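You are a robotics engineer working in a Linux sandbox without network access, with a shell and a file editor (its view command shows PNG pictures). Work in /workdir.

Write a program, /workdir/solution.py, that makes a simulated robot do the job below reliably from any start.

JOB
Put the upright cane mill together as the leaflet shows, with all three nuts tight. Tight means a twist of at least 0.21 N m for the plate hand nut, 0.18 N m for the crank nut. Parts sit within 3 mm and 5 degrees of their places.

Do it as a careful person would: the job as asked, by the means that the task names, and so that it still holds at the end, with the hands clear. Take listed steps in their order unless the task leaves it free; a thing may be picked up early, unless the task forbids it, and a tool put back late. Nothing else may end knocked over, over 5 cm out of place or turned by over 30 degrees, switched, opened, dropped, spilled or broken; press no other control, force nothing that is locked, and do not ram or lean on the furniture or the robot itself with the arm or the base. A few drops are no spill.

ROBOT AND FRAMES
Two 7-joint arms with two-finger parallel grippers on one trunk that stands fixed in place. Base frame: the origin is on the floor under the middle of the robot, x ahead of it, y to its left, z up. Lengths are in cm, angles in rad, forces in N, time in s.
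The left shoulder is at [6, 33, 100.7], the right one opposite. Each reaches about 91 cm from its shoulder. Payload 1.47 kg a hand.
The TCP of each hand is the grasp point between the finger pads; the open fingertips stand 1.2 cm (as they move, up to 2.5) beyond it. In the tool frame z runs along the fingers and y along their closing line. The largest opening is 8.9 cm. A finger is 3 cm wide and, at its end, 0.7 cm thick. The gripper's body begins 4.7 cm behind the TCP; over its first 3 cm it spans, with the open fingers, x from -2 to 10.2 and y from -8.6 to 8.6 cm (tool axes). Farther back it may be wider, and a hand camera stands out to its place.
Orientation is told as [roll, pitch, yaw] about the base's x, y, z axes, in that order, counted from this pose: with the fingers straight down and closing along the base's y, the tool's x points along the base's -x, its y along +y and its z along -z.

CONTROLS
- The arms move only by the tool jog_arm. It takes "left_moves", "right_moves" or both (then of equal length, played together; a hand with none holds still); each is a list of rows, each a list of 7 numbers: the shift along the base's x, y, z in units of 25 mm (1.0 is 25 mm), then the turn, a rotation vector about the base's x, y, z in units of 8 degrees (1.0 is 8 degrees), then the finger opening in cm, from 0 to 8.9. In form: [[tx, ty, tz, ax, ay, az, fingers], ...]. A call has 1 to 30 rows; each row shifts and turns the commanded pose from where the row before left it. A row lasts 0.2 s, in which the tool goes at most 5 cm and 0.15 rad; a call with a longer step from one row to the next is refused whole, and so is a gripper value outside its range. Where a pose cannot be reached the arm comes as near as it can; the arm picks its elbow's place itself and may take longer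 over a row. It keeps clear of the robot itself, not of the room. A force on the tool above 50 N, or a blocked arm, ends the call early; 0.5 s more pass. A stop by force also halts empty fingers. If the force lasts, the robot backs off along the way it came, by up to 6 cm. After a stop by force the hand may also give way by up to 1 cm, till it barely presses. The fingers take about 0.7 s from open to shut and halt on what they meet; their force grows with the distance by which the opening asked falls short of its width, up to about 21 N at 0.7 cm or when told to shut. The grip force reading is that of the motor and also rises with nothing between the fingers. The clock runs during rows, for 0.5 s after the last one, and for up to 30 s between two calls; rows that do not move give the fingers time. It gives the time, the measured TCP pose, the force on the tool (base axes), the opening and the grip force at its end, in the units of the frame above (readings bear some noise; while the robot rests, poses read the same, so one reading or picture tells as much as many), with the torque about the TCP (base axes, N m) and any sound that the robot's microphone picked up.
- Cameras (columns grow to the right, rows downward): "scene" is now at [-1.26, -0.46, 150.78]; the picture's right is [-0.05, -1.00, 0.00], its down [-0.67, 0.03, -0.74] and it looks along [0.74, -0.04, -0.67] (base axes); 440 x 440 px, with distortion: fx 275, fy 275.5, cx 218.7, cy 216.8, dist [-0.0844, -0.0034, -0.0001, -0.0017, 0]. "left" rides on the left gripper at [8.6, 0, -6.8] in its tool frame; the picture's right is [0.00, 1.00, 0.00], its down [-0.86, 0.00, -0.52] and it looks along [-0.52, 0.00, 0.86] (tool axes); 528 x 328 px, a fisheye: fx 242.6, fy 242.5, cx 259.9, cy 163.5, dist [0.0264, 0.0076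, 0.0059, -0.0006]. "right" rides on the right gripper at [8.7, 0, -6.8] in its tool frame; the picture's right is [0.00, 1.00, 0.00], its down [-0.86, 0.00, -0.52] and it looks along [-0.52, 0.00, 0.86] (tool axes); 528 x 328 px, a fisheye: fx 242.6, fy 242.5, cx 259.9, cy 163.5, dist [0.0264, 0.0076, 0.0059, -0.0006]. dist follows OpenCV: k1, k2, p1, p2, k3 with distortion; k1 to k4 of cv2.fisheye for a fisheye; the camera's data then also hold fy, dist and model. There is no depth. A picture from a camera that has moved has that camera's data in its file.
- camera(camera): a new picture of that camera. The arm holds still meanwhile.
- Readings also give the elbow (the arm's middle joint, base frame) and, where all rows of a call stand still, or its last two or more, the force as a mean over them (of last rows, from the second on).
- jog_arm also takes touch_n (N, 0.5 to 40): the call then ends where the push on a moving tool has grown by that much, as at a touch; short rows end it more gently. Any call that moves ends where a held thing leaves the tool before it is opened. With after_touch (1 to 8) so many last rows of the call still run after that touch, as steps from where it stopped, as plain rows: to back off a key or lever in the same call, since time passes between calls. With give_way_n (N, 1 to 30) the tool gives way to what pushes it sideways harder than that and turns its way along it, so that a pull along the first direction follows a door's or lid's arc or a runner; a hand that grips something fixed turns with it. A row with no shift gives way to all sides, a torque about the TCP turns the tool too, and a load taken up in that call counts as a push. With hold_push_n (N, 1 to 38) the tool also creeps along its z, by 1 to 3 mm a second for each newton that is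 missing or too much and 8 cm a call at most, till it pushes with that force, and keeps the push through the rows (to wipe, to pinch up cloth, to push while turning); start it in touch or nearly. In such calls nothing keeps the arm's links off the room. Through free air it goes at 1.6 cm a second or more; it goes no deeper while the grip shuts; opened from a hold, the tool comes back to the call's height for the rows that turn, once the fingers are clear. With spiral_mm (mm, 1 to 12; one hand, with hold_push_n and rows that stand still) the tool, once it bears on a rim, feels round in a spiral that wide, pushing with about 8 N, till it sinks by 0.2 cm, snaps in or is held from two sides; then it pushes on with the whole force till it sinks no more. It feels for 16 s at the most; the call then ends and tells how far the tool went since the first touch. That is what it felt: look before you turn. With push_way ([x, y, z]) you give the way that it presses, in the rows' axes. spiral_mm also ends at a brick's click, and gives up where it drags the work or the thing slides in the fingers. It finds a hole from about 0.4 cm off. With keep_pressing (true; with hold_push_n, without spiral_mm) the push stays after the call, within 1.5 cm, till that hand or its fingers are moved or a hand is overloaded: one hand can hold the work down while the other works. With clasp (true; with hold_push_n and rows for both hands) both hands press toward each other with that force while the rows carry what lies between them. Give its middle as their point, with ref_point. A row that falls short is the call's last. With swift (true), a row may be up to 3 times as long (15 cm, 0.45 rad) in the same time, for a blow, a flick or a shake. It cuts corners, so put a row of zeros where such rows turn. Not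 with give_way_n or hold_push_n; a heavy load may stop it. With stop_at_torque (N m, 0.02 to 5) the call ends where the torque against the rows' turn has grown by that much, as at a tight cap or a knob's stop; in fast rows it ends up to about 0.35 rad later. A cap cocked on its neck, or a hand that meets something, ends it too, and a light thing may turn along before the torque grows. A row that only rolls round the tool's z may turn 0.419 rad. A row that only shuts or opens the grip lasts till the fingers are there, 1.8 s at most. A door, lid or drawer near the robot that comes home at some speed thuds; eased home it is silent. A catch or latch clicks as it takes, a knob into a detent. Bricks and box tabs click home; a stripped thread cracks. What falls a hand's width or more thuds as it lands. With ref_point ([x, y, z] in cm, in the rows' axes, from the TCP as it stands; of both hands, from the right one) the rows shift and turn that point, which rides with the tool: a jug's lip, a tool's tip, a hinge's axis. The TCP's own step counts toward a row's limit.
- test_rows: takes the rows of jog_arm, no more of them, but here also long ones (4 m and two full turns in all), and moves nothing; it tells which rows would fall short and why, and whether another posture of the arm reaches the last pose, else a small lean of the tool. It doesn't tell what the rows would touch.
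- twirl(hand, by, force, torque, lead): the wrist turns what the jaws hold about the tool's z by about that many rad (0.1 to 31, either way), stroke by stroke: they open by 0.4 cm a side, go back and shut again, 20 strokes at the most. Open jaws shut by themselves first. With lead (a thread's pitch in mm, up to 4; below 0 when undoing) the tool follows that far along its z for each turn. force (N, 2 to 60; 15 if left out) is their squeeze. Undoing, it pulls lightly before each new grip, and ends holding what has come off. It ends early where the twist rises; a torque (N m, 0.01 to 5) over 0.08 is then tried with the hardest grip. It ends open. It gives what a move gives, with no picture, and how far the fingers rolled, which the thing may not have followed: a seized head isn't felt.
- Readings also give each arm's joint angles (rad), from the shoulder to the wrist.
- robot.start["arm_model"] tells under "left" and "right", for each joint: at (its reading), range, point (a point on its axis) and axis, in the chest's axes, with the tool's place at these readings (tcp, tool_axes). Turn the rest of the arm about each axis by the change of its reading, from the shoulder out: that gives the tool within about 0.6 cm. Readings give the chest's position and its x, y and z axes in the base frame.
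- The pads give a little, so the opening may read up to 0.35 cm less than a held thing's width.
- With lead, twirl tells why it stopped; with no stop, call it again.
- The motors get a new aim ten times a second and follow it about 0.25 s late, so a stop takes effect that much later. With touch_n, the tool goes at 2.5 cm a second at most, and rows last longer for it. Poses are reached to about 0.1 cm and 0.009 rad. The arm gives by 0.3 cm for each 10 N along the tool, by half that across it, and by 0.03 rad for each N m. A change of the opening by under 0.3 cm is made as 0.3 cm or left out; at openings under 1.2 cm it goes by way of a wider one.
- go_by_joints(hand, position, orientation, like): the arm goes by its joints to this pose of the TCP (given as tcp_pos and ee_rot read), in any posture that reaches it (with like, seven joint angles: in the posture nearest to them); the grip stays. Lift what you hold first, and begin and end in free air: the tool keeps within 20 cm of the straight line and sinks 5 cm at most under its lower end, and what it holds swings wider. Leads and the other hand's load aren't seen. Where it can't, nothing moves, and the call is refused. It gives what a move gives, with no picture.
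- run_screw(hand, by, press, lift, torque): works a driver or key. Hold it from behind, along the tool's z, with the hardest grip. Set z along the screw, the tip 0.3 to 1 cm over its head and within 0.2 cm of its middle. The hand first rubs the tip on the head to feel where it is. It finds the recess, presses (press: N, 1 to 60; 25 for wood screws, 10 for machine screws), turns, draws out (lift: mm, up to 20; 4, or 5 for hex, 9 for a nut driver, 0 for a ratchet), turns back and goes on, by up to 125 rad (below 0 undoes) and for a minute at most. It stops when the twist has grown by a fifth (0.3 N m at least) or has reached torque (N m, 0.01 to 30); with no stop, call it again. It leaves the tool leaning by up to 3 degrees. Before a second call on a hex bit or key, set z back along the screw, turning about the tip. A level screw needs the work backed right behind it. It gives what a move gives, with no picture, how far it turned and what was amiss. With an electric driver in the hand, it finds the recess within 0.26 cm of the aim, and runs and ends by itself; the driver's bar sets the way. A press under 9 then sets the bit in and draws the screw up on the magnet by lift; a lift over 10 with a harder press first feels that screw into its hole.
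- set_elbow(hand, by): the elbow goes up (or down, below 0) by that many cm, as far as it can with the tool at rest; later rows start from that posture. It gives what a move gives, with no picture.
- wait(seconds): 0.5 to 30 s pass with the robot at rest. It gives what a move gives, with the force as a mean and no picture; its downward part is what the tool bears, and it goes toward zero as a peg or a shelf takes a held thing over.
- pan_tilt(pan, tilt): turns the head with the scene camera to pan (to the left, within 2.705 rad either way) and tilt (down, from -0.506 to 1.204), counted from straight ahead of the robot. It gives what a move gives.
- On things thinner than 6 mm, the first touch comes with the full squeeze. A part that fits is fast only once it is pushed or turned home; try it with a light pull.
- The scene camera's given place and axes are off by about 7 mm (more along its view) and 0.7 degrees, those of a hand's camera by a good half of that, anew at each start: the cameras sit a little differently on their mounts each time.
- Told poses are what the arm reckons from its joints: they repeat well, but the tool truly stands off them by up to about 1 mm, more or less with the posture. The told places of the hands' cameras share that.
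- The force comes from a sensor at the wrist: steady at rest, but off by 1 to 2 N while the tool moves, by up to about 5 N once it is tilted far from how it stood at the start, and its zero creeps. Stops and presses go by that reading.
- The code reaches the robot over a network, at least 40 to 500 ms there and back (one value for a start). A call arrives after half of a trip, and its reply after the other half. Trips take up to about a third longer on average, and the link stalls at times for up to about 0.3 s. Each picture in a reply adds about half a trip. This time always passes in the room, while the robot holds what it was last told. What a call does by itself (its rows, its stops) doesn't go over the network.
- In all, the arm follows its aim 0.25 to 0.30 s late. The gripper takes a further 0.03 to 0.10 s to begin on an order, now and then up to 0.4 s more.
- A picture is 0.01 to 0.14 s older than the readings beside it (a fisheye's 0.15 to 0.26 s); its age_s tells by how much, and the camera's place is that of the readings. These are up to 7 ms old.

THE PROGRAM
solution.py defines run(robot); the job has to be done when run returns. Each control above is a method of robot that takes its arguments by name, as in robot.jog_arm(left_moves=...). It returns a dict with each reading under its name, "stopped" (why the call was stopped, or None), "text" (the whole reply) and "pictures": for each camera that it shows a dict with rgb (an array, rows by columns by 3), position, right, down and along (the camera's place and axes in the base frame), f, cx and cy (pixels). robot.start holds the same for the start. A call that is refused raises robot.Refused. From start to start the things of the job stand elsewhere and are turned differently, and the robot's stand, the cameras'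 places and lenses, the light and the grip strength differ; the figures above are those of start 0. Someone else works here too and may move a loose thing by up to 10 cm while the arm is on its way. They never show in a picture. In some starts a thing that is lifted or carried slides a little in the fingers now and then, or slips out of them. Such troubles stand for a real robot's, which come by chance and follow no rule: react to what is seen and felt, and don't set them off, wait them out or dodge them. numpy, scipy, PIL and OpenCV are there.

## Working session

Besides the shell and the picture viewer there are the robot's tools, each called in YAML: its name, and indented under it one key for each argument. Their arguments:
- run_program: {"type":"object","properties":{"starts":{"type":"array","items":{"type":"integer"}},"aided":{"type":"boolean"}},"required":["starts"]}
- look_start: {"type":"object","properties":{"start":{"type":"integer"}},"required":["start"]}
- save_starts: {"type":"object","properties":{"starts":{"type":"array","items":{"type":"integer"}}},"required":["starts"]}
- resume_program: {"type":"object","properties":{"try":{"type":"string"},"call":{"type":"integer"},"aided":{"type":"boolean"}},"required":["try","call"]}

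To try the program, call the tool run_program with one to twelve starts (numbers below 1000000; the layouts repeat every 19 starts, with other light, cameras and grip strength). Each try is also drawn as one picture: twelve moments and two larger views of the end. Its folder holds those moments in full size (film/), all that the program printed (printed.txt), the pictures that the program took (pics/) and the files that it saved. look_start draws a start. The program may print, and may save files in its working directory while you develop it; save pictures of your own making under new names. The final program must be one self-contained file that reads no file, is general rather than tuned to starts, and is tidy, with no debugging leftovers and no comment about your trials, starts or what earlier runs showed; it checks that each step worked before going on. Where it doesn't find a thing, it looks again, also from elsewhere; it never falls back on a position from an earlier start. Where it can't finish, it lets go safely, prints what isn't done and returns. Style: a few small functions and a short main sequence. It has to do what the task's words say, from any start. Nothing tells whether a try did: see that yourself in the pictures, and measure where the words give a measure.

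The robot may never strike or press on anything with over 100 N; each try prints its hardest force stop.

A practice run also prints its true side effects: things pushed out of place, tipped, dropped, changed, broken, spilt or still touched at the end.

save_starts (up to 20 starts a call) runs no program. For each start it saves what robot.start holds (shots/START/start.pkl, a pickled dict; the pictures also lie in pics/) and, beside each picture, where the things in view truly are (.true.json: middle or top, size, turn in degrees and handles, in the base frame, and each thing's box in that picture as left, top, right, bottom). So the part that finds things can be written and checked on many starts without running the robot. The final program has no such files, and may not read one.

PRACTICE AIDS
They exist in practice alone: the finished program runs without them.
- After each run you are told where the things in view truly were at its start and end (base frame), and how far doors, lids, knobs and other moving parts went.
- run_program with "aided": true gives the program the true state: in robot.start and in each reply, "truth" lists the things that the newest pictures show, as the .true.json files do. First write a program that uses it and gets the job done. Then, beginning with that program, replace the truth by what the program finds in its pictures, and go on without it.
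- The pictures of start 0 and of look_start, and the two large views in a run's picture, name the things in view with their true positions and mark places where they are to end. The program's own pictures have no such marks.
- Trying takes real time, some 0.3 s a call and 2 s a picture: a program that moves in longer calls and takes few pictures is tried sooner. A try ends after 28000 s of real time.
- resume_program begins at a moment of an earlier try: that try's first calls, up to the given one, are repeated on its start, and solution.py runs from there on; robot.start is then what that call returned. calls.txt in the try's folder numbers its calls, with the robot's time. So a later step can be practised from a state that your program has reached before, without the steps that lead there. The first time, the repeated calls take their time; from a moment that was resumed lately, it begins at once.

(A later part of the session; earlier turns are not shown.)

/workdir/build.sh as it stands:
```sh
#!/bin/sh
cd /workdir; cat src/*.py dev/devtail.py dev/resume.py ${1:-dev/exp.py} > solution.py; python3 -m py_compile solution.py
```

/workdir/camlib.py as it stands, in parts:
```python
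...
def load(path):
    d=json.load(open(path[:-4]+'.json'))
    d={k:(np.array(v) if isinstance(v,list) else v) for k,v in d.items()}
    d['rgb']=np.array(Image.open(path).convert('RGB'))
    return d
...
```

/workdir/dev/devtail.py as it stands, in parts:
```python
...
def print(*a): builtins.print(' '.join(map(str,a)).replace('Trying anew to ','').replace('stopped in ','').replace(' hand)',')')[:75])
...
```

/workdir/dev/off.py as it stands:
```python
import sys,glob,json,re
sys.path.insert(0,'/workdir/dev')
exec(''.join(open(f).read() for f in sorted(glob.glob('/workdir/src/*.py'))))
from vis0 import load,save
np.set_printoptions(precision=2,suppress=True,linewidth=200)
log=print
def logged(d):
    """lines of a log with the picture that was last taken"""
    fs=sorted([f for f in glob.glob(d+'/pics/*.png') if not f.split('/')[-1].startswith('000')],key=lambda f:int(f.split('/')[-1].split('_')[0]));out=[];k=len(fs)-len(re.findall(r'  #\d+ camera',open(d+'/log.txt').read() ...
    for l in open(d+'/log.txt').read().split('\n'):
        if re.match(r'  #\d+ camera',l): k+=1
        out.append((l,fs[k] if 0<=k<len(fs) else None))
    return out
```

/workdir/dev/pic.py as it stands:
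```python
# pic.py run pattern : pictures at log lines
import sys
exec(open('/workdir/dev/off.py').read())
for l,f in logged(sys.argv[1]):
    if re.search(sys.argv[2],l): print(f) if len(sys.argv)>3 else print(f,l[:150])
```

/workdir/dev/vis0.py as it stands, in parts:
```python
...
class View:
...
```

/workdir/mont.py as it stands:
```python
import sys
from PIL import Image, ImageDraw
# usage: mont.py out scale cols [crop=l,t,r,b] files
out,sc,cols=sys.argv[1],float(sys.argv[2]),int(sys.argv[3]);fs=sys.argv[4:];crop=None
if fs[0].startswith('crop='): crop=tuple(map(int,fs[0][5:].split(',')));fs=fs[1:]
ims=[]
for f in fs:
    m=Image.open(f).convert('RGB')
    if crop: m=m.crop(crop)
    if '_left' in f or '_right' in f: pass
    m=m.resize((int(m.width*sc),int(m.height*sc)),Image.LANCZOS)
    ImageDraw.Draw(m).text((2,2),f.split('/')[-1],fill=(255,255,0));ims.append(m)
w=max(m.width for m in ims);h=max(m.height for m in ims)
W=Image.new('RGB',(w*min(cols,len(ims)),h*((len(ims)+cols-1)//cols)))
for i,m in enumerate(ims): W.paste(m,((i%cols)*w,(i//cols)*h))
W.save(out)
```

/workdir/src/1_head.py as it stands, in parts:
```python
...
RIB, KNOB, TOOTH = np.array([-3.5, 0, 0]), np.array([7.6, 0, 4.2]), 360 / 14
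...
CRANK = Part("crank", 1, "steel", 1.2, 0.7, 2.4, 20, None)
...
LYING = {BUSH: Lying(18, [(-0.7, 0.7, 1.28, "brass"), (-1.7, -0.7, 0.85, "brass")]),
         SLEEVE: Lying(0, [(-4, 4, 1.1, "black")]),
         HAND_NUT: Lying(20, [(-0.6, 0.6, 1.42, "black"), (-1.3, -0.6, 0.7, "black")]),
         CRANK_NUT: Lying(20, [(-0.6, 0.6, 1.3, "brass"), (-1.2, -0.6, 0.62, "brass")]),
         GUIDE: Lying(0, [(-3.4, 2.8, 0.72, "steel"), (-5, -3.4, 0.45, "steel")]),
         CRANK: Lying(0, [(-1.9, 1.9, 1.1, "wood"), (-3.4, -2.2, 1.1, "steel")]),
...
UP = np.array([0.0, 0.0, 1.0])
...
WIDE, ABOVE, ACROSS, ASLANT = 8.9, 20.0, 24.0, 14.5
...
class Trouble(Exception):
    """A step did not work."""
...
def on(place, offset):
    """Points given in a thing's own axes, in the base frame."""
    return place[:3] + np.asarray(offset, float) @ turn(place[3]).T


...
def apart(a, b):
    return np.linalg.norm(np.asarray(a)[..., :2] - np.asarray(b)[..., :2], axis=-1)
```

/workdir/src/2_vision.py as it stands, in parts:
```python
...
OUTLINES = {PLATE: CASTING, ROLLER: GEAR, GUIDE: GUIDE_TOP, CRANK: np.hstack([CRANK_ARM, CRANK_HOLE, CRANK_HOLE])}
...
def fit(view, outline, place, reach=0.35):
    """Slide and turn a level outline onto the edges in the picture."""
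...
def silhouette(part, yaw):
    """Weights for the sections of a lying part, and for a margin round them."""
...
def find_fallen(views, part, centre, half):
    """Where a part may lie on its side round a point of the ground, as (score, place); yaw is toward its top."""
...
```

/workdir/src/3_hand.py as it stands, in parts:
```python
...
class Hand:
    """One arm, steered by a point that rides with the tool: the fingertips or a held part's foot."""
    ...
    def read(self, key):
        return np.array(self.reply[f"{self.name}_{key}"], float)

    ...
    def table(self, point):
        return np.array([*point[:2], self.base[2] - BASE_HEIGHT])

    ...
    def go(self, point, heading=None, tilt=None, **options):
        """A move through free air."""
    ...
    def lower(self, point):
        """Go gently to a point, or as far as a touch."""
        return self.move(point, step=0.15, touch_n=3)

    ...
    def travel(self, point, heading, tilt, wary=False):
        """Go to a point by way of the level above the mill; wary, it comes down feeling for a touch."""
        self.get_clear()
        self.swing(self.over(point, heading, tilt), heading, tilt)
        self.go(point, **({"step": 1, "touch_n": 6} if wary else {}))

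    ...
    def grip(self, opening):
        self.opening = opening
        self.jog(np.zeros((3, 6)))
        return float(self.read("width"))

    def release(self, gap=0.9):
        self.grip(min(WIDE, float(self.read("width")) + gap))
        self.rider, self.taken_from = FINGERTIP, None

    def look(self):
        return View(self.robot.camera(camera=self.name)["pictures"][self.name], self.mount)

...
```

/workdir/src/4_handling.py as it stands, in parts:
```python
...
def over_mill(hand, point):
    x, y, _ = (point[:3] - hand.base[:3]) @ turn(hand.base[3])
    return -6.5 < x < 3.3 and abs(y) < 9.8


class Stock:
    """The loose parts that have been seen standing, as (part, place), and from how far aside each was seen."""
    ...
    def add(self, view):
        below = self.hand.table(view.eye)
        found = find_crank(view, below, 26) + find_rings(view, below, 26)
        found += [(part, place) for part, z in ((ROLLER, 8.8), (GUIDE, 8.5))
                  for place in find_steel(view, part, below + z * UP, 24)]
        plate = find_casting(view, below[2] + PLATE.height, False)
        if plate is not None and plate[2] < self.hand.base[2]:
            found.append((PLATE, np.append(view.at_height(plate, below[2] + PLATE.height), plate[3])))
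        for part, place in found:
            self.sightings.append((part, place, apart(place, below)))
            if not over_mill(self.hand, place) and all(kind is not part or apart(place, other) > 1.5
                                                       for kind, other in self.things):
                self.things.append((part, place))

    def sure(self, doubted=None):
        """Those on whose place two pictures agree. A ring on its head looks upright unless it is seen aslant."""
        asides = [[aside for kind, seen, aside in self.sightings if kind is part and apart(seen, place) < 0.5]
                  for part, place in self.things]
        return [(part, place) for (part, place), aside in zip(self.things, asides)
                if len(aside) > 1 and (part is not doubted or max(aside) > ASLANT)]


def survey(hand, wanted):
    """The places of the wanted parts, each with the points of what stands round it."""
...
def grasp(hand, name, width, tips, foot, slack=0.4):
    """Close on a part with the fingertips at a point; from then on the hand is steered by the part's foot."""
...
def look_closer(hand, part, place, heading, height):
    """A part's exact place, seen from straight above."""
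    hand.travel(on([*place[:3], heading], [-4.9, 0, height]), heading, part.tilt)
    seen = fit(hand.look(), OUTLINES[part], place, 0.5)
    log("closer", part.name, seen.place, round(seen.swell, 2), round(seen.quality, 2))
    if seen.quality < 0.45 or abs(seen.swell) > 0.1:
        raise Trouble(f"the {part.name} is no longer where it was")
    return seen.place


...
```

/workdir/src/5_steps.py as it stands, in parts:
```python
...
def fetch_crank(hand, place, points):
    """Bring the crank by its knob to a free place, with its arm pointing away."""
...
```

```bash
cd /workdir && python3 - <<'E'
p='src/4_handling.py';s=open(p).read()
old=s[s.index('        for part, place in found:\n            self.sightings'):s.index('    def sure(self')]
new='''        self.sightings += [(part, place, apart(place, below)) for part, place in found if not over_mill(self.hand, place)]
        self.things = []
        for part, place, _ in sorted(self.sightings, key=lambda sighting: sighting[2]):
            if all(kind is not part or apart(place, other) > 1.5 for kind, other in self.things):
                self.things.append((part, place))

'''
s=s.replace(old,new)
s=s.replace('''    seen = fit(hand.look(), OUTLINES[part], place, 0.5)
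''','''    view, nudges = hand.look(), itertools.product((0, -0.4, 0.4), (0, -0.4, 0.4), [0], [0])
    seen = max((fit(view, OUTLINES[part], place + nudge, 0.5) for nudge in nudges), key=lambda guess: guess.quality)
''')
open(p,'w').write(s)
open('dev/exp_all2.py','w').write('''
_fit_crank=fit_crank
def fit_crank(hand,crank,seat):
    if hand.mishaps==0 and int(round(hand.robot.start['right_tcp_pos'][2]*100))%4==0:
        print('DEV TOPPLE')
        place, points = survey(hand, CRANK)[0]
        fetch_crank(hand,look_closer(hand, CRANK, place, 0, 7),points)
        place, points = survey(hand, CRANK)[0]
        place = look_closer(hand, CRANK, place, 0, 7)
        knob = on(place, KNOB - 2.2 * UP);hand.opening=4
        hand.travel(knob+4*UP,80,5)
        grasp(hand,'crank',2.4,knob,hand.table(knob))
        t=hand.table(knob)
        hand.go(t+4*UP,step=1);hand.go(t+4*UP,80,65,swing=4);hand.lower(t+1.8*UP)
        hand.release(3);hand.grip(WIDE)
        raise Trouble('dev topple')
    _fit_crank(hand,crank,seat)
main=assemble
''')
E
./build.sh dev/exp_all2.py; rm -rf dev/src_v5; cp -r src dev/src_v5; ls shots | head -30; cat > dev/t16.py <<'E'
exec(open('/workdir/dev/off.py').read())
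import pickle
st=pickle.load(open(sorted(glob.glob('shots/*/start.pkl'))[0],'rb'))
class R: start=st
h=Hand(R,'right',[]);h.base=np.array([70.6,-3,77.4,0])
s=Stock(h);v=View(st['pictures']['right'],h.mount);s.add(v);s.add(v);print([(k.name,p.round(1)) for k,p in s.sure()])
for part in LYING: print(part.name,len(find_fallen([v],part,np.array([55,-25,74.]),10)),silhouette(part,0)[1].shape)
E
python3 dev/t16.py
```

```text
0
1
10
11
12
13
14
15
16
17
18
2
3
4
5
6
7
8
9
[('bush', array([ 52.4, -24.7,  76.2,   0. ])), ('bush', array([ 53. , -11.7,  76.2,   0. ])), ('bush', array([ 53.8, -33.1,  76.2,   0. ])), ('plate hand nut', array([ 58.2, -14.7,  75.9,  -0. ]))]
bush 5 (55, 55)
spacer sleeve 0 (101, 101)
plate hand nut 1 (49, 49)
crank nut 5 (47, 47)
cane guide 0 (121, 121)
crank 0 (89, 89)
roller 0 (145, 145)
```

run_program:
  starts: [29,37,40,41,44,50,54,55,56,57,58,59]
  aided: true

```text
start 29: the program ran to its end; ended at 3055 s after 1489 calls; force stops 0; side effects: none; picture: runs/033_start29/film.png
truly, at the start (base frame, cm): brass bush middle [56.9, -20.2, 75.1], turned -61.0 degrees; brass bush middle [52.0, -24.2, 75.1], turned -93.0 degrees; brass bush middle [55.4, -33.7, 75.1], turned -88.0 degrees; brass bush middle [62.3, -19.8, 75.1], turned -89.0 degrees; brass bush middle [63.6, -25.6, 75.1], turned -105.0 degrees; brass bush middle [75.0, -37.3, 75.1], turned -59.0 degrees; driving roller middle [71.0, 37.5, 81.7], turned -90.0 degrees; side roller middle [71.0, 29.0, 79.9], turned -90.0 degrees; side roller middle [71.0, 20.5, 79.9], turned -90.0 degrees; cane guide middle [71.1, 14.2, 78.6], turned -90.0 degrees; spacer sleeve middle [68.0, -45.7, 78.0], turned -70.0 degrees; spacer sleeve middle [60.8, -38.4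, 78.0], turned -65.0 degrees; mill top plate middle [58.1, 26.1, 75.5], turned -101.0 degrees; mill crank middle [83.0, -26.4, 76.7], turned -80.0 degrees; plate hand nut middle [59.4, -11.4, 74.9], turned -86.0 degrees; plate hand nut middle [70.4, -24.1, 74.9], turned -114.0 degrees
truly, at the end (base frame, cm): brass bush middle [70.6, -3.1, 86.3], turned -125.0 degrees; brass bush middle [67.4, 0.8, 86.3], turned -16.0 degrees; brass bush middle [67.3, -6.9, 86.3], turned -17.0 degrees; driving roller middle [70.5, -3.1, 83.8], turned -96.0 degrees; side roller middle [67.3, -6.9, 82.0], turned -104.0 degrees; side roller middle [67.4, 0.8, 82.0], turned 4.0 degrees; cane guide middle [66.8, -3.0, 79.7], turned -90.0 degrees; spacer sleeve middle [70.0, -10.8, 81.4], turned -41.0 degrees; spacer sleeve middle [70.0, 4.8, 81.4], turned -54.0 degrees; mill top plate middle [68.9, -3.1, 86.9], turned -89.0 degrees; mill crank middle [74.4, -3.0, 91.5], turned 0.0 degrees; plate hand nut middle [70.0, -10.8, 87.3], turned -23.0 degrees; plate hand nut middle [70.0, 4.8, 87.3], turned -67.0 degrees; crank nut middle [70.5, -3.1, 90.8], turned 148.0 degrees
fit the roller: row 8 (left): the held thing left the tool; the commanded p
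fit the roller: the roller is not between the fingers
fit the roller: the roller is not between the fingers
fit the bush: row 4 (right): the held thing left the tool; the commanded po
The mill is put together and its three nuts are tight.
DONE

start 37: the program ran to its end; ended at 2973 s after 1329 calls; force stops 12, the hardest at 59 N; side effects: none; picture: runs/033_start37/film.png
truly, at the start (base frame, cm): brass bush middle [59.3, -16.7, 75.1], turned -70.0 degrees; brass bush middle [52.6, -22.6, 75.1], turned -106.0 degrees; brass bush middle [57.6, -31.9, 75.1], turned -71.0 degrees; brass bush middle [54.4, -15.1, 75.1], turned -110.0 degrees; brass bush middle [74.7, -23.4, 75.1], turned -69.0 degrees; brass bush middle [64.3, -31.5, 75.1], turned -126.0 degrees; driving roller middle [71.0, 37.5, 81.7], turned -90.0 degrees; side roller middle [71.0, 29.0, 79.9], turned -90.0 degrees; side roller middle [71.0, 20.5, 79.9], turned -90.0 degrees; cane guide middle [71.1, 14.2, 78.6], turned -90.0 degrees; spacer sleeve middle [60.5, -36.5, 78.0], turned -84.0 degrees; spacer sleeve middle [52.7, -42.4, 78.0], turned -128.0 degrees; mill top plate middle [60.8, 23.3, 75.5], turned -96.0 degrees; mill crank middle [78.3, -14.8, 76.7], turned -94.0 degrees; plate hand nut middle [66.8, -24.6, 74.9], turned -70.0 degrees; plate hand nut middle [76.3, -29.5, 74.9], turned -110.0 degrees
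truly, at the end (base frame, cm): brass bush middle [67.4, -6.8, 86.3], turned 11.0 degrees; brass bush middle [67.4, 0.8, 86.3], turned -30.0 degrees; brass bush middle [70.6, -3.0, 86.3], turned -140.0 degrees; driving roller middle [70.6, -3.0, 83.8], turned -90.0 degrees; side roller middle [67.4, -6.8, 82.0], turned -105.0 degrees; side roller middle [67.4, 0.8, 82.0], turned -99.0 degrees; cane guide middle [66.8, -3.0, 79.7], turned -90.0 degrees; spacer sleeve middle [70.0, 4.8, 81.4], turned -66.0 degrees; spacer sleeve middle [70.0, -10.8, 81.4], turned -108.0 degrees; mill top plate middle [68.9, -2.9, 86.9], turned -90.0 degrees; mill crank middle [78.3, -14.8, 76.7], turned -94.0 degrees; plate hand nut middle [70.0, 4.8, 87.3], turned -32.0 degrees; plate hand nut middle [70.0, -10.8, 87.3], turned -72.0 degrees; crank nut middle [68.8, -37.2, 74.9], turned -84.0 degrees
fit the top plate: the top plate is not between the fingers
DEV TOPPLE
fit the crank: row 4 (right): the force on the tool passed its limit at 59 
fit the crank: row 4 (right): the force on the tool passed its limit at 54 
fit the crank: row 4 (right): the force on the tool passed its limit at 54 
fit the crank: row 4 (right): the force on the tool passed its limit at 53 
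fit the crank: row 4 (right): the force on the tool passed its limit at 53 
fit the crank: row 4 (right): the force on the tool passed its limit at 53 
fit the crank: row 4 (right): the force on the tool passed its limit at 54 
fit the crank: row 4 (right): the force on the tool passed its limit at 54 
fit the crank: row 4 (right): the force on the tool passed its limit at 54 
fit the crank: row 4 (right): the force on the tool passed its limit at 54 
fit the crank: row 4 (right): the force on the tool passed its limit at 53 
fit the crank: row 4 (right): the force on the tool passed its limit at 53 
Stopped: cannot fit the crank. Not done: fit the crank, turn aside the cran
DONE

start 40: the program ran to its end; ended at 2820 s after 1403 calls; force stops 0; side effects: none; picture: runs/033_start40/film.png
truly, at the start (base frame, cm): brass bush middle [53.2, -13.4, 75.1], turned -113.0 degrees; brass bush middle [54.4, -29.6, 75.1], turned -83.0 degrees; brass bush middle [52.0, -34.4, 75.1], turned -91.0 degrees; brass bush middle [59.7, -14.1, 75.1], turned -72.0 degrees; brass bush middle [62.4, -26.2, 75.1], turned -98.0 degrees; brass bush middle [63.3, -31.3, 75.1], turned -118.0 degrees; driving roller middle [71.0, 37.5, 81.7], turned -90.0 degrees; side roller middle [71.0, 29.0, 79.9], turned -90.0 degrees; side roller middle [71.0, 20.5, 79.9], turned -90.0 degrees; cane guide middle [71.1, 14.2, 78.6], turned -90.0 degrees; spacer sleeve middle [57.6, -40.1, 78.0], turned -121.0 degrees; spacer sleeve middle [63.1, -45.2, 78.0], turned -67.0 degrees; mill top plate middle [55.9, 24.5, 75.5], turned -84.0 degrees; mill crank middle [79.9, -18.1, 76.7], turned -61.0 degrees; plate hand nut middle [67.1, -20.8, 74.9], turned -108.0 degrees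; plate hand nut middle [71.1, -30.4, 74.9], turned -58.0 degrees
truly, at the end (base frame, cm): brass bush middle [70.6, -3.1, 86.3], turned -109.0 degrees; brass bush middle [67.4, -6.8, 86.3], turned 15.0 degrees; brass bush middle [67.4, 0.8, 86.3], turned 106.0 degrees; driving roller middle [70.6, -3.1, 83.8], turned -75.0 degrees; side roller middle [67.4, -6.8, 82.0], turned -95.0 degrees; side roller middle [67.4, 0.8, 82.0], turned -92.0 degrees; cane guide middle [66.8, -3.0, 79.7], turned -90.0 degrees; spacer sleeve middle [70.0, 4.7, 81.4], turned -90.0 degrees; spacer sleeve middle [70.0, -10.8, 81.4], turned -51.0 degrees; mill top plate middle [68.9, -3.0, 86.9], turned -90.0 degrees; mill crank middle [79.9, -18.1, 76.7], turned -61.0 degrees; plate hand nut middle [70.0, -10.8, 87.3], turned -68.0 degrees; plate hand nut middle [70.0, 4.8, 87.3], turned -24.0 degrees; crank nut middle [77.1, -34.0, 74.9], turned -91.0 degrees
fit the bush: the bush is no longer where it was
fit the bush: row 11 (right): the held thing left the tool; the commanded p
fit the plate hand nut: row 5 (right): the held thing left the tool; the co
fit the crank: row 3 (right): the arm was blocked (hand on something outsid
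fit the crank: row 3 (right): the arm was blocked (hand on something outsid
fit the crank: row 3 (right): the arm was blocked (hand on something outsid
fit the crank: row 3 (right): the arm was blocked (hand on something outsid
fit the crank: row 3 (right): the arm was blocked (hand on something outsid
fit the crank: row 3 (right): the arm was blocked (hand on something outsid
fit the crank: row 3 (right): the arm was blocked (hand on something outsid
fit the crank: row 3 (right): the arm was blocked (hand on something outsid
fit the crank: row 3 (right): the arm was blocked (hand on something outsid
fit the crank: row 3 (right): the arm was blocked (hand on something outsid
fit the crank: row 3 (right): the arm was blocked (hand on something outsid
fit the crank: row 3 (right): the arm was blocked (hand on something outsid
Stopped: cannot fit the crank. Not done: fit the crank, turn aside the cran
DONE

start 41: the program ran to its end; ended at 2369 s after 1069 calls; force stops 0; side effects: none; picture: runs/033_start41/film.png
truly, at the start (base frame, cm): brass bush middle [57.0, -16.9, 75.1], turned -64.0 degrees; brass bush middle [54.9, -22.2, 75.1], turned -121.0 degrees; brass bush middle [52.5, -32.4, 75.1], turned -93.0 degrees; brass bush middle [59.9, -23.5, 75.1], turned -113.0 degrees; brass bush middle [74.8, -32.3, 75.1], turned -82.0 degrees; brass bush middle [58.2, -34.5, 75.1], turned -85.0 degrees; driving roller middle [71.0, 37.5, 81.7], turned -90.0 degrees; side roller middle [71.0, 29.0, 79.9], turned -90.0 degrees; side roller middle [71.0, 20.5, 79.9], turned -90.0 degrees; cane guide middle [71.1, 14.2, 78.6], turned -90.0 degrees; spacer sleeve middle [56.2, -44.2, 78.0], turned -67.0 degrees; spacer sleeve middle [73.1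, -43.2, 78.0], turned -56.0 degrees; mill top plate middle [59.1, 19.6, 75.5], turned -83.0 degrees; mill crank middle [76.1, -23.3, 76.7], turned -101.0 degrees; plate hand nut middle [69.3, -19.9, 74.9], turned -76.0 degrees; plate hand nut middle [67.3, -25.9, 74.9], turned -85.0 degrees
truly, at the end (base frame, cm): brass bush middle [67.3, -6.7, 86.3], turned 11.0 degrees; brass bush middle [67.4, 0.9, 86.3], turned -3.0 degrees; brass bush middle [70.7, -3.0, 86.3], turned -126.0 degrees; driving roller middle [70.7, -3.0, 83.8], turned 174.0 degrees; side roller middle [67.3, -6.7, 82.0], turned -69.0 degrees; side roller middle [67.5, 0.9, 82.0], turned -60.0 degrees; cane guide middle [66.8, -3.0, 79.7], turned -90.0 degrees; spacer sleeve middle [70.0, -10.8, 81.4], turned -53.0 degrees; spacer sleeve middle [70.0, 4.8, 81.4], turned -56.0 degrees; mill top plate middle [69.0, -2.9, 86.9], turned -90.0 degrees; mill crank middle [74.6, -2.9, 91.5], turned 1.0 degrees; plate hand nut middle [70.0, -10.8, 87.3], turned -52.0 degrees; plate hand nut middle [70.0, 4.8, 87.3], turned -68.0 degrees; crank nut middle [70.7, -3.0, 90.9], turned 138.0 degrees
fit the bush: row 7 (right): the held thing left the tool; the commanded po
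The mill is put together and its three nuts are tight.
DONE

start 44: the program ran to its end; ended at 2068 s after 1008 calls; force stops 0; side effects: none; picture: runs/033_start44/film.png
truly, at the start (base frame, cm): brass bush middle [58.4, -16.1, 75.1], turned -80.0 degrees; brass bush middle [55.5, -23.7, 75.1], turned -108.0 degrees; brass bush middle [53.1, -36.8, 75.1], turned -75.0 degrees; brass bush middle [65.1, -19.5, 75.1], turned -98.0 degrees; brass bush middle [63.1, -25.1, 75.1], turned -108.0 degrees; brass bush middle [59.0, -37.4, 75.1], turned -77.0 degrees; driving roller middle [71.0, 37.5, 81.7], turned -90.0 degrees; side roller middle [71.0, 29.0, 79.9], turned -90.0 degrees; side roller middle [71.0, 20.5, 79.9], turned -90.0 degrees; cane guide middle [71.1, 14.2, 78.6], turned -90.0 degrees; spacer sleeve middle [53.0, -42.3, 78.0], turned -98.0 degrees; spacer sleeve middle [72.1, -42.9, 78.0], turned -94.0 degrees; mill top plate middle [58.9, 18.2, 75.5], turned -66.0 degrees; mill crank middle [82.7, -28.6, 76.7], turned -78.0 degrees; plate hand nut middle [82.6, -20.0, 74.9], turned -92.0 degrees; plate hand nut middle [74.2, -33.5, 74.9], turned -107.0 degrees
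truly, at the end (base frame, cm): brass bush middle [67.4, 0.9, 86.3], turned 0.0 degrees; brass bush middle [67.3, -6.8, 86.3], turned 8.0 degrees; brass bush middle [70.6, -3.0, 86.3], turned -103.0 degrees; driving roller middle [70.6, -3.0, 83.8], turned -96.0 degrees; side roller middle [67.3, -6.8, 82.0], turned -79.0 degrees; side roller middle [67.4, 0.9, 82.0], turned -99.0 degrees; cane guide middle [66.8, -3.0, 79.7], turned -90.0 degrees; spacer sleeve middle [70.0, -10.7, 81.4], turned -87.0 degrees; spacer sleeve middle [70.0, 4.8, 81.4], turned -70.0 degrees; mill top plate middle [68.9, -3.1, 86.9], turned -90.0 degrees; mill crank middle [74.4, -3.0, 91.5], turned 0.0 degrees; plate hand nut middle [70.0, -10.8, 87.3], turned -108.0 degrees; plate hand nut middle [70.0, 4.8, 87.3], turned -70.0 degrees; crank nut middle [70.6, -3.0, 90.8], turned 130.0 degrees
The mill is put together and its three nuts are tight.
DONE

start 50: the program ran to its end; ended at 3251 s after 1452 calls; force stops 12, the hardest at 55 N; side effects: none; picture: runs/033_start50/film.png
truly, at the start (base frame, cm): brass bush middle [60.3, -16.2, 75.1], turned -99.0 degrees; brass bush middle [52.7, -24.3, 75.1], turned -65.0 degrees; brass bush middle [54.9, -31.3, 75.1], turned -83.0 degrees; brass bush middle [58.3, -10.3, 75.1], turned -114.0 degrees; brass bush middle [67.2, -18.5, 75.1], turned -87.0 degrees; brass bush middle [59.7, -26.5, 75.1], turned -65.0 degrees; driving roller middle [71.0, 37.5, 81.7], turned -90.0 degrees; side roller middle [71.0, 29.0, 79.9], turned -90.0 degrees; side roller middle [71.0, 20.5, 79.9], turned -90.0 degrees; cane guide middle [71.1, 14.2, 78.6], turned -90.0 degrees; spacer sleeve middle [67.8, -45.2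, 78.0], turned -118.0 degrees; spacer sleeve middle [61.6, -44.3, 78.0], turned -63.0 degrees; mill top plate middle [55.8, 16.2, 75.5], turned -98.0 degrees; mill crank middle [77.4, -16.8, 76.7], turned -91.0 degrees; plate hand nut middle [77.1, -26.3, 74.9], turned -90.0 degrees; plate hand nut middle [66.3, -32.4, 74.9], turned -127.0 degrees
truly, at the end (base frame, cm): brass bush middle [67.4, 0.8, 86.3], turned -20.0 degrees; brass bush middle [67.4, -6.8, 86.3], turned 38.0 degrees; brass bush middle [70.6, -3.0, 86.3], turned -27.0 degrees; driving roller middle [70.6, -3.0, 83.8], turned -76.0 degrees; side roller middle [67.4, -6.8, 82.0], turned -93.0 degrees; side roller middle [67.4, 0.8, 82.0], turned -88.0 degrees; cane guide middle [66.8, -3.0, 79.7], turned -90.0 degrees; spacer sleeve middle [70.1, 4.8, 81.4], turned -84.0 degrees; spacer sleeve middle [70.0, -10.8, 81.4], turned 41.0 degrees; mill top plate middle [68.9, -2.9, 86.9], turned -90.0 degrees; mill crank middle [77.4, -16.8, 76.7], turned -91.0 degrees; plate hand nut middle [70.0, -10.8, 87.3], turned -122.0 degrees; plate hand nut middle [70.0, 4.8, 87.3], turned -79.0 degrees; crank nut middle [79.5, -34.4, 74.9], turned -78.0 degrees
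fit the bush: the bush is no longer where it was
fit the spacer sleeve: row 5 (right): the held thing left the tool; the com
DEV TOPPLE
fit the crank: row 4 (right): the force on the tool passed its limit at 53 
fit the crank: row 4 (right): the force on the tool passed its limit at 53 
fit the crank: row 4 (right): the force on the tool passed its limit at 54 
fit the crank: row 4 (right): the force on the tool passed its limit at 54 
fit the crank: row 4 (right): the force on the tool passed its limit at 55 
fit the crank: row 4 (right): the force on the tool passed its limit at 54 
fit the crank: row 4 (right): the force on the tool passed its limit at 55 
fit the crank: row 4 (right): the force on the tool passed its limit at 54 
fit the crank: row 4 (right): the force on the tool passed its limit at 54 
fit the crank: row 4 (right): the force on the tool passed its limit at 54 
fit the crank: row 4 (right): the force on the tool passed its limit at 54 
fit the crank: row 4 (right): the force on the tool passed its limit at 54 
Stopped: cannot fit the crank. Not done: fit the crank, turn aside the cran
DONE

start 54: the program ran to its end; ended at 2158 s after 1009 calls; force stops 0; side effects: none; picture: runs/033_start54/film.png
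truly, at the start (base frame, cm): brass bush middle [61.7, -16.2, 75.1], turned -63.0 degrees; brass bush middle [57.6, -28.4, 75.1], turned -69.0 degrees; brass bush middle [54.9, -35.5, 75.1], turned -96.0 degrees; brass bush middle [53.5, -21.1, 75.1], turned -117.0 degrees; brass bush middle [63.4, -23.9, 75.1], turned -109.0 degrees; brass bush middle [64.4, -30.8, 75.1], turned -109.0 degrees; driving roller middle [71.0, 37.5, 81.7], turned -90.0 degrees; side roller middle [71.0, 29.0, 79.9], turned -90.0 degrees; side roller middle [71.0, 20.5, 79.9], turned -90.0 degrees; cane guide middle [71.1, 14.2, 78.6], turned -90.0 degrees; spacer sleeve middle [69.1, -38.2, 78.0], turned -124.0 degrees; spacer sleeve middle [72.8, -45.3, 78.0], turned -119.0 degrees; mill top plate middle [58.2, 26.8, 75.5], turned -70.0 degrees; mill crank middle [85.5, -25.3, 76.7], turned -104.0 degrees; plate hand nut middle [71.8, -20.7, 74.9], turned -57.0 degrees; plate hand nut middle [76.1, -30.7, 74.9], turned -91.0 degrees
truly, at the end (base frame, cm): brass bush middle [67.4, 1.0, 86.3], turned -74.0 degrees; brass bush middle [70.6, -3.0, 86.3], turned -90.0 degrees; brass bush middle [67.3, -6.7, 86.3], turned -45.0 degrees; driving roller middle [70.6, -3.0, 83.8], turned -96.0 degrees; side roller middle [67.3, -6.8, 82.0], turned -108.0 degrees; side roller middle [67.4, 0.9, 82.0], turned -101.0 degrees; cane guide middle [66.7, -3.0, 79.7], turned -90.0 degrees; spacer sleeve middle [70.0, 4.8, 81.4], turned -97.0 degrees; spacer sleeve middle [70.0, -10.8, 81.4], turned -84.0 degrees; mill top plate middle [68.9, -2.9, 86.9], turned -90.0 degrees; mill crank middle [74.5, -2.9, 91.5], turned 1.0 degrees; plate hand nut middle [70.0, -10.8, 87.3], turned -30.0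 degrees; plate hand nut middle [70.0, 4.8, 87.3], turned -47.0 degrees; crank nut middle [70.7, -3.0, 90.9], turned 133.0 degrees
The mill is put together and its three nuts are tight.
DONE

start 55: the program ran to its end; ended at 3339 s after 1448 calls; force stops 0; side effects: none; picture: runs/033_start55/film.png
truly, at the start (base frame, cm): brass bush middle [53.0, -24.3, 75.1], turned -78.0 degrees; brass bush middle [58.1, -22.7, 75.1], turned -73.0 degrees; brass bush middle [53.3, -35.3, 75.1], turned -111.0 degrees; brass bush middle [57.9, -9.7, 75.1], turned -113.0 degrees; brass bush middle [60.3, -29.5, 75.1], turned -111.0 degrees; brass bush middle [60.5, -34.1, 75.1], turned -87.0 degrees; driving roller middle [71.0, 37.5, 81.7], turned -90.0 degrees; side roller middle [71.0, 29.0, 79.9], turned -90.0 degrees; side roller middle [71.0, 20.5, 79.9], turned -90.0 degrees; cane guide middle [71.1, 14.2, 78.6], turned -90.0 degrees; spacer sleeve middle [58.9, -45.2, 78.0], turned -97.0 degrees; spacer sleeve middle [58.0, -39.0, 78.0], turned -52.0 degrees; mill top plate middle [58.1, 24.4, 75.5], turned -108.0 degrees; mill crank middle [75.9, -23.1, 76.7], turned -81.0 degrees; plate hand nut middle [67.3, -21.0, 74.9], turned -111.0 degrees; plate hand nut middle [70.2, -26.8, 74.9], turned -91.0 degrees
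truly, at the end (base frame, cm): brass bush middle [70.7, -3.0, 86.3], turned -176.0 degrees; brass bush middle [67.4, -6.9, 86.3], turned 50.0 degrees; brass bush middle [61.8, 2.9, 75.1], turned -116.0 degrees; driving roller middle [70.6, -3.0, 83.8], turned -90.0 degrees; side roller middle [67.4, -6.9, 82.0], turned -105.0 degrees; side roller middle [67.4, 0.8, 82.0], turned -100.0 degrees; cane guide middle [66.8, -3.0, 79.7], turned -90.0 degrees; spacer sleeve middle [69.9, -10.8, 81.4], turned -72.0 degrees; spacer sleeve middle [70.0, 4.8, 81.4], turned 176.0 degrees; mill top plate middle [69.0, -3.0, 86.9], turned -90.0 degrees; mill crank middle [75.9, -23.1, 76.7], turned -81.0 degrees; plate hand nut middle [67.3, -21.0, 74.9], turned -111.0 degrees; plate hand nut middle [70.2, -26.8, 74.9], turned -91.0 degrees; crank nut middle [70.6, -34.2, 74.9], turned -72.0 degrees
fit the spacer sleeve: row 3 (right): the held thing left the tool; the com
fit the bush: row 5 (right): the held thing left the tool; the commanded po
fit the bush: row 7 (right): the held thing left the tool; the commanded po
fit the bush: no bush is to be seen
fit the bush: row 6 (right): the held thing left the tool; the commanded po
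fit the bush: row 7 (right): the held thing left the tool; the commanded po
fit the bush: row 6 (right): the held thing left the tool; the commanded po
fit the bush: the bush is not between the fingers
fit the bush: the bush is not between the fingers
fit the bush: the bush is not between the fingers
fit the bush: the bush is not between the fingers
fit the bush: the bush is not between the fingers
fit the bush: the bush is not between the fingers
Stopped: cannot fit the bush. Not done: fit the bush, fit the plate hand nu
DONE

start 56: the program ran to its end; ended at 2608 s after 1294 calls; force stops 12, the hardest at 54 N; side effects: none; picture: runs/033_start56/film.png
truly, at the start (base frame, cm): brass bush middle [59.3, -16.7, 75.1], turned -70.0 degrees; brass bush middle [52.6, -22.6, 75.1], turned -106.0 degrees; brass bush middle [57.6, -31.9, 75.1], turned -71.0 degrees; brass bush middle [54.4, -15.1, 75.1], turned -110.0 degrees; brass bush middle [74.7, -23.4, 75.1], turned -69.0 degrees; brass bush middle [64.3, -31.5, 75.1], turned -126.0 degrees; driving roller middle [71.0, 37.5, 81.7], turned -90.0 degrees; side roller middle [71.0, 29.0, 79.9], turned -90.0 degrees; side roller middle [71.0, 20.5, 79.9], turned -90.0 degrees; cane guide middle [71.1, 14.2, 78.6], turned -90.0 degrees; spacer sleeve middle [60.5, -36.5, 78.0], turned -84.0 degrees; spacer sleeve middle [52.7, -42.4, 78.0], turned -128.0 degrees; mill top plate middle [60.8, 23.3, 75.5], turned -96.0 degrees; mill crank middle [78.3, -14.8, 76.7], turned -94.0 degrees; plate hand nut middle [66.8, -24.6, 74.9], turned -70.0 degrees; plate hand nut middle [76.3, -29.5, 74.9], turned -110.0 degrees
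truly, at the end (base frame, cm): brass bush middle [67.4, -6.8, 86.3], turned 9.0 degrees; brass bush middle [67.4, 0.8, 86.3], turned -30.0 degrees; brass bush middle [70.6, -3.0, 86.3], turned -141.0 degrees; driving roller middle [70.6, -3.1, 83.8], turned -87.0 degrees; side roller middle [67.4, -6.8, 82.0], turned -107.0 degrees; side roller middle [67.4, 0.9, 82.0], turned -102.0 degrees; cane guide middle [66.7, -3.0, 79.7], turned -90.0 degrees; spacer sleeve middle [70.0, 4.8, 81.4], turned -66.0 degrees; spacer sleeve middle [70.0, -10.8, 81.4], turned -103.0 degrees; mill top plate middle [68.9, -3.0, 86.9], turned -90.0 degrees; mill crank middle [78.3, -14.8, 76.7], turned -94.0 degrees; plate hand nut middle [70.0, 4.8, 87.3], turned -23.0 degrees; plate hand nut middle [70.0, -10.8, 87.3], turned -66.0 degrees; crank nut middle [68.8, -37.2, 74.9], turned -84.0 degrees
fit the crank: row 4 (right): the force on the tool passed its limit at 53 
fit the crank: row 4 (right): the force on the tool passed its limit at 54 
fit the crank: row 4 (right): the force on the tool passed its limit at 54 
fit the crank: row 4 (right): the force on the tool passed its limit at 53 
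fit the crank: row 4 (right): the force on the tool passed its limit at 53 
fit the crank: row 4 (right): the force on the tool passed its limit at 54 
fit the crank: row 4 (right): the force on the tool passed its limit at 53 
fit the crank: row 4 (right): the force on the tool passed its limit at 53 
fit the crank: row 4 (right): the force on the tool passed its limit at 54 
fit the crank: row 4 (right): the force on the tool passed its limit at 53 
fit the crank: row 4 (right): the force on the tool passed its limit at 53 
fit the crank: row 4 (right): the force on the tool passed its limit at 54 
Stopped: cannot fit the crank. Not done: fit the crank, turn aside the cran
DONE

start 57: the program ran to its end; ended at 2321 s after 1119 calls; force stops 0; side effects: none; picture: runs/033_start57/film.png
truly, at the start (base frame, cm): brass bush middle [52.9, -11.2, 75.1], turned -80.0 degrees; brass bush middle [52.3, -24.3, 75.1], turned -90.0 degrees; brass bush middle [53.7, -32.9, 75.1], turned -89.0 degrees; brass bush middle [70.2, -18.2, 75.1], turned -93.0 degrees; brass bush middle [61.0, -20.8, 75.1], turned -92.0 degrees; brass bush middle [64.7, -31.9, 75.1], turned -90.0 degrees; driving roller middle [71.0, 37.5, 81.7], turned -90.0 degrees; side roller middle [71.0, 29.0, 79.9], turned -90.0 degrees; side roller middle [71.0, 20.5, 79.9], turned -90.0 degrees; cane guide middle [71.1, 14.2, 78.6], turned -90.0 degrees; spacer sleeve middle [66.0, -46.6, 78.0], turned -72.0 degrees; spacer sleeve middle [72.2, -33.9, 78.0], turned -100.0 degrees; mill top plate middle [60.7, 27.4, 75.5], turned -92.0 degrees; mill crank middle [77.0, -21.6, 76.7], turned -121.0 degrees; plate hand nut middle [58.1, -14.2, 74.9], turned -68.0 degrees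; plate hand nut middle [67.5, -25.1, 74.9], turned -121.0 degrees
truly, at the end (base frame, cm): brass bush middle [67.5, 0.9, 86.3], turned -6.0 degrees; brass bush middle [70.6, -3.0, 86.3], turned -90.0 degrees; brass bush middle [67.3, -6.8, 86.3], turned -66.0 degrees; driving roller middle [70.6, -3.0, 83.8], turned -96.0 degrees; side roller middle [67.3, -6.8, 82.0], turned -106.0 degrees; side roller middle [67.5, 0.9, 82.0], turned -100.0 degrees; cane guide middle [66.8, -3.0, 79.7], turned -90.0 degrees; spacer sleeve middle [70.0, -10.8, 81.4], turned -47.0 degrees; spacer sleeve middle [70.1, 4.8, 81.4], turned -85.0 degrees; mill top plate middle [69.0, -3.0, 86.9], turned -90.0 degrees; mill crank middle [74.5, -3.0, 91.5], turned 0.0 degrees; plate hand nut middle [70.0, -10.8, 87.3], turned -21.0 degrees; plate hand nut middle [70.0, 4.8, 87.3], turned 85.0 degrees; crank nut middle [70.6, -3.0, 90.8], turned 125.0 degrees
fit the spacer sleeve: row 14 (right): the held thing left the tool; the co
fit the plate hand nut: row 4 (right): the held thing left the tool; the co
The mill is put together and its three nuts are tight.
DONE

start 58: the program ran to its end; ended at 3024 s after 1415 calls; force stops 0; side effects: none; picture: runs/033_start58/film.png
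truly, at the start (base frame, cm): brass bush middle [56.3, -24.1, 75.1], turned -80.0 degrees; brass bush middle [61.2, -16.3, 75.1], turned -75.0 degrees; brass bush middle [52.8, -30.8, 75.1], turned -99.0 degrees; brass bush middle [64.0, -24.2, 75.1], turned -85.0 degrees; brass bush middle [57.8, -29.3, 75.1], turned -103.0 degrees; brass bush middle [65.2, -37.6, 75.1], turned -70.0 degrees; driving roller middle [71.0, 37.5, 81.7], turned -90.0 degrees; side roller middle [71.0, 29.0, 79.9], turned -90.0 degrees; side roller middle [71.0, 20.5, 79.9], turned -90.0 degrees; cane guide middle [71.1, 14.2, 78.6], turned -90.0 degrees; spacer sleeve middle [52.1, -37.6, 78.0], turned -87.0 degrees; spacer sleeve middle [53.8, -41.9, 78.0], turned -124.0 degrees; mill top plate middle [60.1, 24.0, 75.5], turned -94.0 degrees; mill crank middle [79.9, -26.6, 76.7], turned -98.0 degrees; plate hand nut middle [70.0, -23.6, 74.9], turned -89.0 degrees; plate hand nut middle [72.4, -31.1, 74.9], turned -67.0 degrees
truly, at the end (base frame, cm): brass bush middle [67.5, 0.9, 86.3], turned 4.0 degrees; brass bush middle [67.3, -6.8, 86.3], turned -21.0 degrees; brass bush middle [70.7, -3.0, 86.3], turned -109.0 degrees; driving roller middle [70.6, -3.0, 83.8], turned -96.0 degrees; side roller middle [67.3, -6.8, 82.0], turned -106.0 degrees; side roller middle [67.5, 0.9, 82.0], turned -99.0 degrees; cane guide middle [66.8, -3.0, 79.7], turned -90.0 degrees; spacer sleeve middle [70.1, 4.8, 81.4], turned -46.0 degrees; spacer sleeve middle [70.0, -10.7, 81.4], turned -97.0 degrees; mill top plate middle [69.0, -3.0, 86.9], turned -90.0 degrees; mill crank middle [74.5, -3.0, 91.5], turned 0.0 degrees; plate hand nut middle [70.0, -10.8, 87.3], turned -44.0 degrees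; plate hand nut middle [70.0, 4.8, 87.3], turned -19.0 degrees; crank nut middle [70.6, -3.0, 90.8], turned 131.0 degrees
fit the cane guide: row 7 (left): the held thing left the tool; the command
fit the spacer sleeve: row 6 (right): the held thing left the tool; the com
fit the top plate: row 8 (left): the held thing left the tool; the commande
fit the bush: row 7 (right): the held thing left the tool; the commanded po
DEV TOPPLE
fit the crank: dev topple
The mill is put together and its three nuts are tight.
DONE

start 59: the program ran to its end; ended at 2565 s after 1354 calls; force stops 0; side effects: none; picture: runs/033_start59/film.png
truly, at the start (base frame, cm): brass bush middle [53.2, -13.4, 75.1], turned -113.0 degrees; brass bush middle [54.4, -29.6, 75.1], turned -83.0 degrees; brass bush middle [52.0, -34.4, 75.1], turned -91.0 degrees; brass bush middle [59.7, -14.1, 75.1], turned -72.0 degrees; brass bush middle [62.4, -26.2, 75.1], turned -98.0 degrees; brass bush middle [63.3, -31.3, 75.1], turned -118.0 degrees; driving roller middle [71.0, 37.5, 81.7], turned -90.0 degrees; side roller middle [71.0, 29.0, 79.9], turned -90.0 degrees; side roller middle [71.0, 20.5, 79.9], turned -90.0 degrees; cane guide middle [71.1, 14.2, 78.6], turned -90.0 degrees; spacer sleeve middle [57.6, -40.1, 78.0], turned -121.0 degrees; spacer sleeve middle [63.1, -45.2, 78.0], turned -67.0 degrees; mill top plate middle [55.9, 24.5, 75.5], turned -84.0 degrees; mill crank middle [79.9, -18.1, 76.7], turned -61.0 degrees; plate hand nut middle [67.1, -20.8, 74.9], turned -108.0 degrees; plate hand nut middle [71.1, -30.4, 74.9], turned -58.0 degrees
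truly, at the end (base frame, cm): brass bush middle [70.7, -3.0, 86.3], turned -110.0 degrees; brass bush middle [55.0, 2.3, 75.1], turned 129.0 degrees; brass bush middle [67.4, -6.8, 86.3], turned 8.0 degrees; driving roller middle [70.6, -3.0, 83.8], turned -92.0 degrees; side roller middle [67.4, -6.8, 82.0], turned -105.0 degrees; side roller middle [67.4, 0.8, 82.0], turned -99.0 degrees; cane guide middle [66.8, -3.0, 79.7], turned -90.0 degrees; spacer sleeve middle [70.0, 4.8, 81.4], turned -92.0 degrees; spacer sleeve middle [70.0, -10.8, 81.4], turned -50.0 degrees; mill top plate middle [69.0, -2.9, 86.9], turned -90.0 degrees; mill crank middle [79.9, -18.1, 76.7], turned -61.0 degrees; plate hand nut middle [67.1, -20.8, 74.9], turned -108.0 degrees; plate hand nut middle [71.1, -30.4, 74.9], turned -58.0 degrees; crank nut middle [77.1, -34.0, 74.9], turned -91.0 degrees
fit the bush: row 11 (right): the held thing left the tool; the commanded p
fit the bush: no bush is to be seen
fit the bush: no bush is to be seen
fit the bush: no bush is to be seen
fit the bush: no bush is to be seen
fit the bush: no bush is to be seen
fit the bush: no bush is to be seen
fit the bush: no bush is to be seen
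fit the bush: no bush is to be seen
fit the bush: no bush is to be seen
fit the bush: no bush is to be seen
fit the bush: no bush is to be seen
fit the bush: no bush is to be seen
Stopped: cannot fit the bush. Not done: fit the bush, fit the plate hand nu
DONE
```

```bash
cd /workdir; grep -v '^  #' runs/033_start59/log.txt | grep -A40 -m1 TROUBLE | grep -v -E '^(sits|STEP)|TRUTH.* 0 \[76|TRUTH.* [01] \[85' | cut -c1-200 | head -24; f=$(python3 dev/pic.py runs/033_start59 "^near" f | head -6); echo $f; python3 mont.py /tmp/m.png 2 3 crop=160,80,360,230 $f
```

```text
TROUBLE stopped in row 11 (right hand): the held thing left the tool; the commanded pose is now the measured one 67
hints [(0.79, [55.0, 2.0, 75.0, 240.0]), (0.77, [57.0, 2.0, 79.0, 90.0])]
near [ 55.08   1.83  75.22 240.  ] 73.93532259611635 []
TRUTH brass bush [55.0, 2.3, 75.1] 129.0 180 [74.0, 76.2]
survey 1 bbbcknns bbbbbcknnss
grasp bush [ 51.94 -34.19  73.94] 0.0 [-0.26  0.    4.03]
held bush [70.54 -2.91 81.57] [0.04 0.14] 0.0 0.02 0.96
TRUTH brass bush [70.7, -3.0, 80.5] -91.0 1 [79.4, 81.7]
touch [-0.01  0.02  0.01]
survey 1 bbcknns bbbbcknnss
grasp bush [ 62.43 -26.07  73.94] -50.0 [-0.3  -0.    4.04]
held bush [67.38 -6.71 81.54] [0.04 0.09] 0.0 0.02 0.96
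TRUTH brass bush [67.5, -6.9, 80.5] -48.0 0 [79.4, 81.6]
touch [-0.03  0.01  1.08]
touch [-0.04  0.   -0.01]
survey 1 bcknns bbbcknnss
grasp bush [ 63.25 -31.16  73.94] 0.0 [-0.26  0.    4.02]
held bush [67.32  0.86 81.48] [-0.05  0.14] 0.0 0.02 1.0
TRUTH brass bush [67.4, 0.8, 80.5] -117.0 0 [79.3, 81.6]
touch [ 0.02 -0.03  1.  ]
touch [-0.08 -0.07  0.03]
survey 1 gprrr gprrr
closer cane guide [70.95 14.1  82.2  -0.79] 0.0 1.0
grasp cane guide [70.95 14.1  74.4 ] -0.7920615503679755 [-1.31  0.    7.75]
runs/033_start59/pics/139_right.png runs/033_start59/pics/608_right.png runs/033_start59/pics/683_right.png runs/033_start59/pics/758_right.png runs/033_start59/pics/767_right.png runs/033_start59/pics/842_right.png
```

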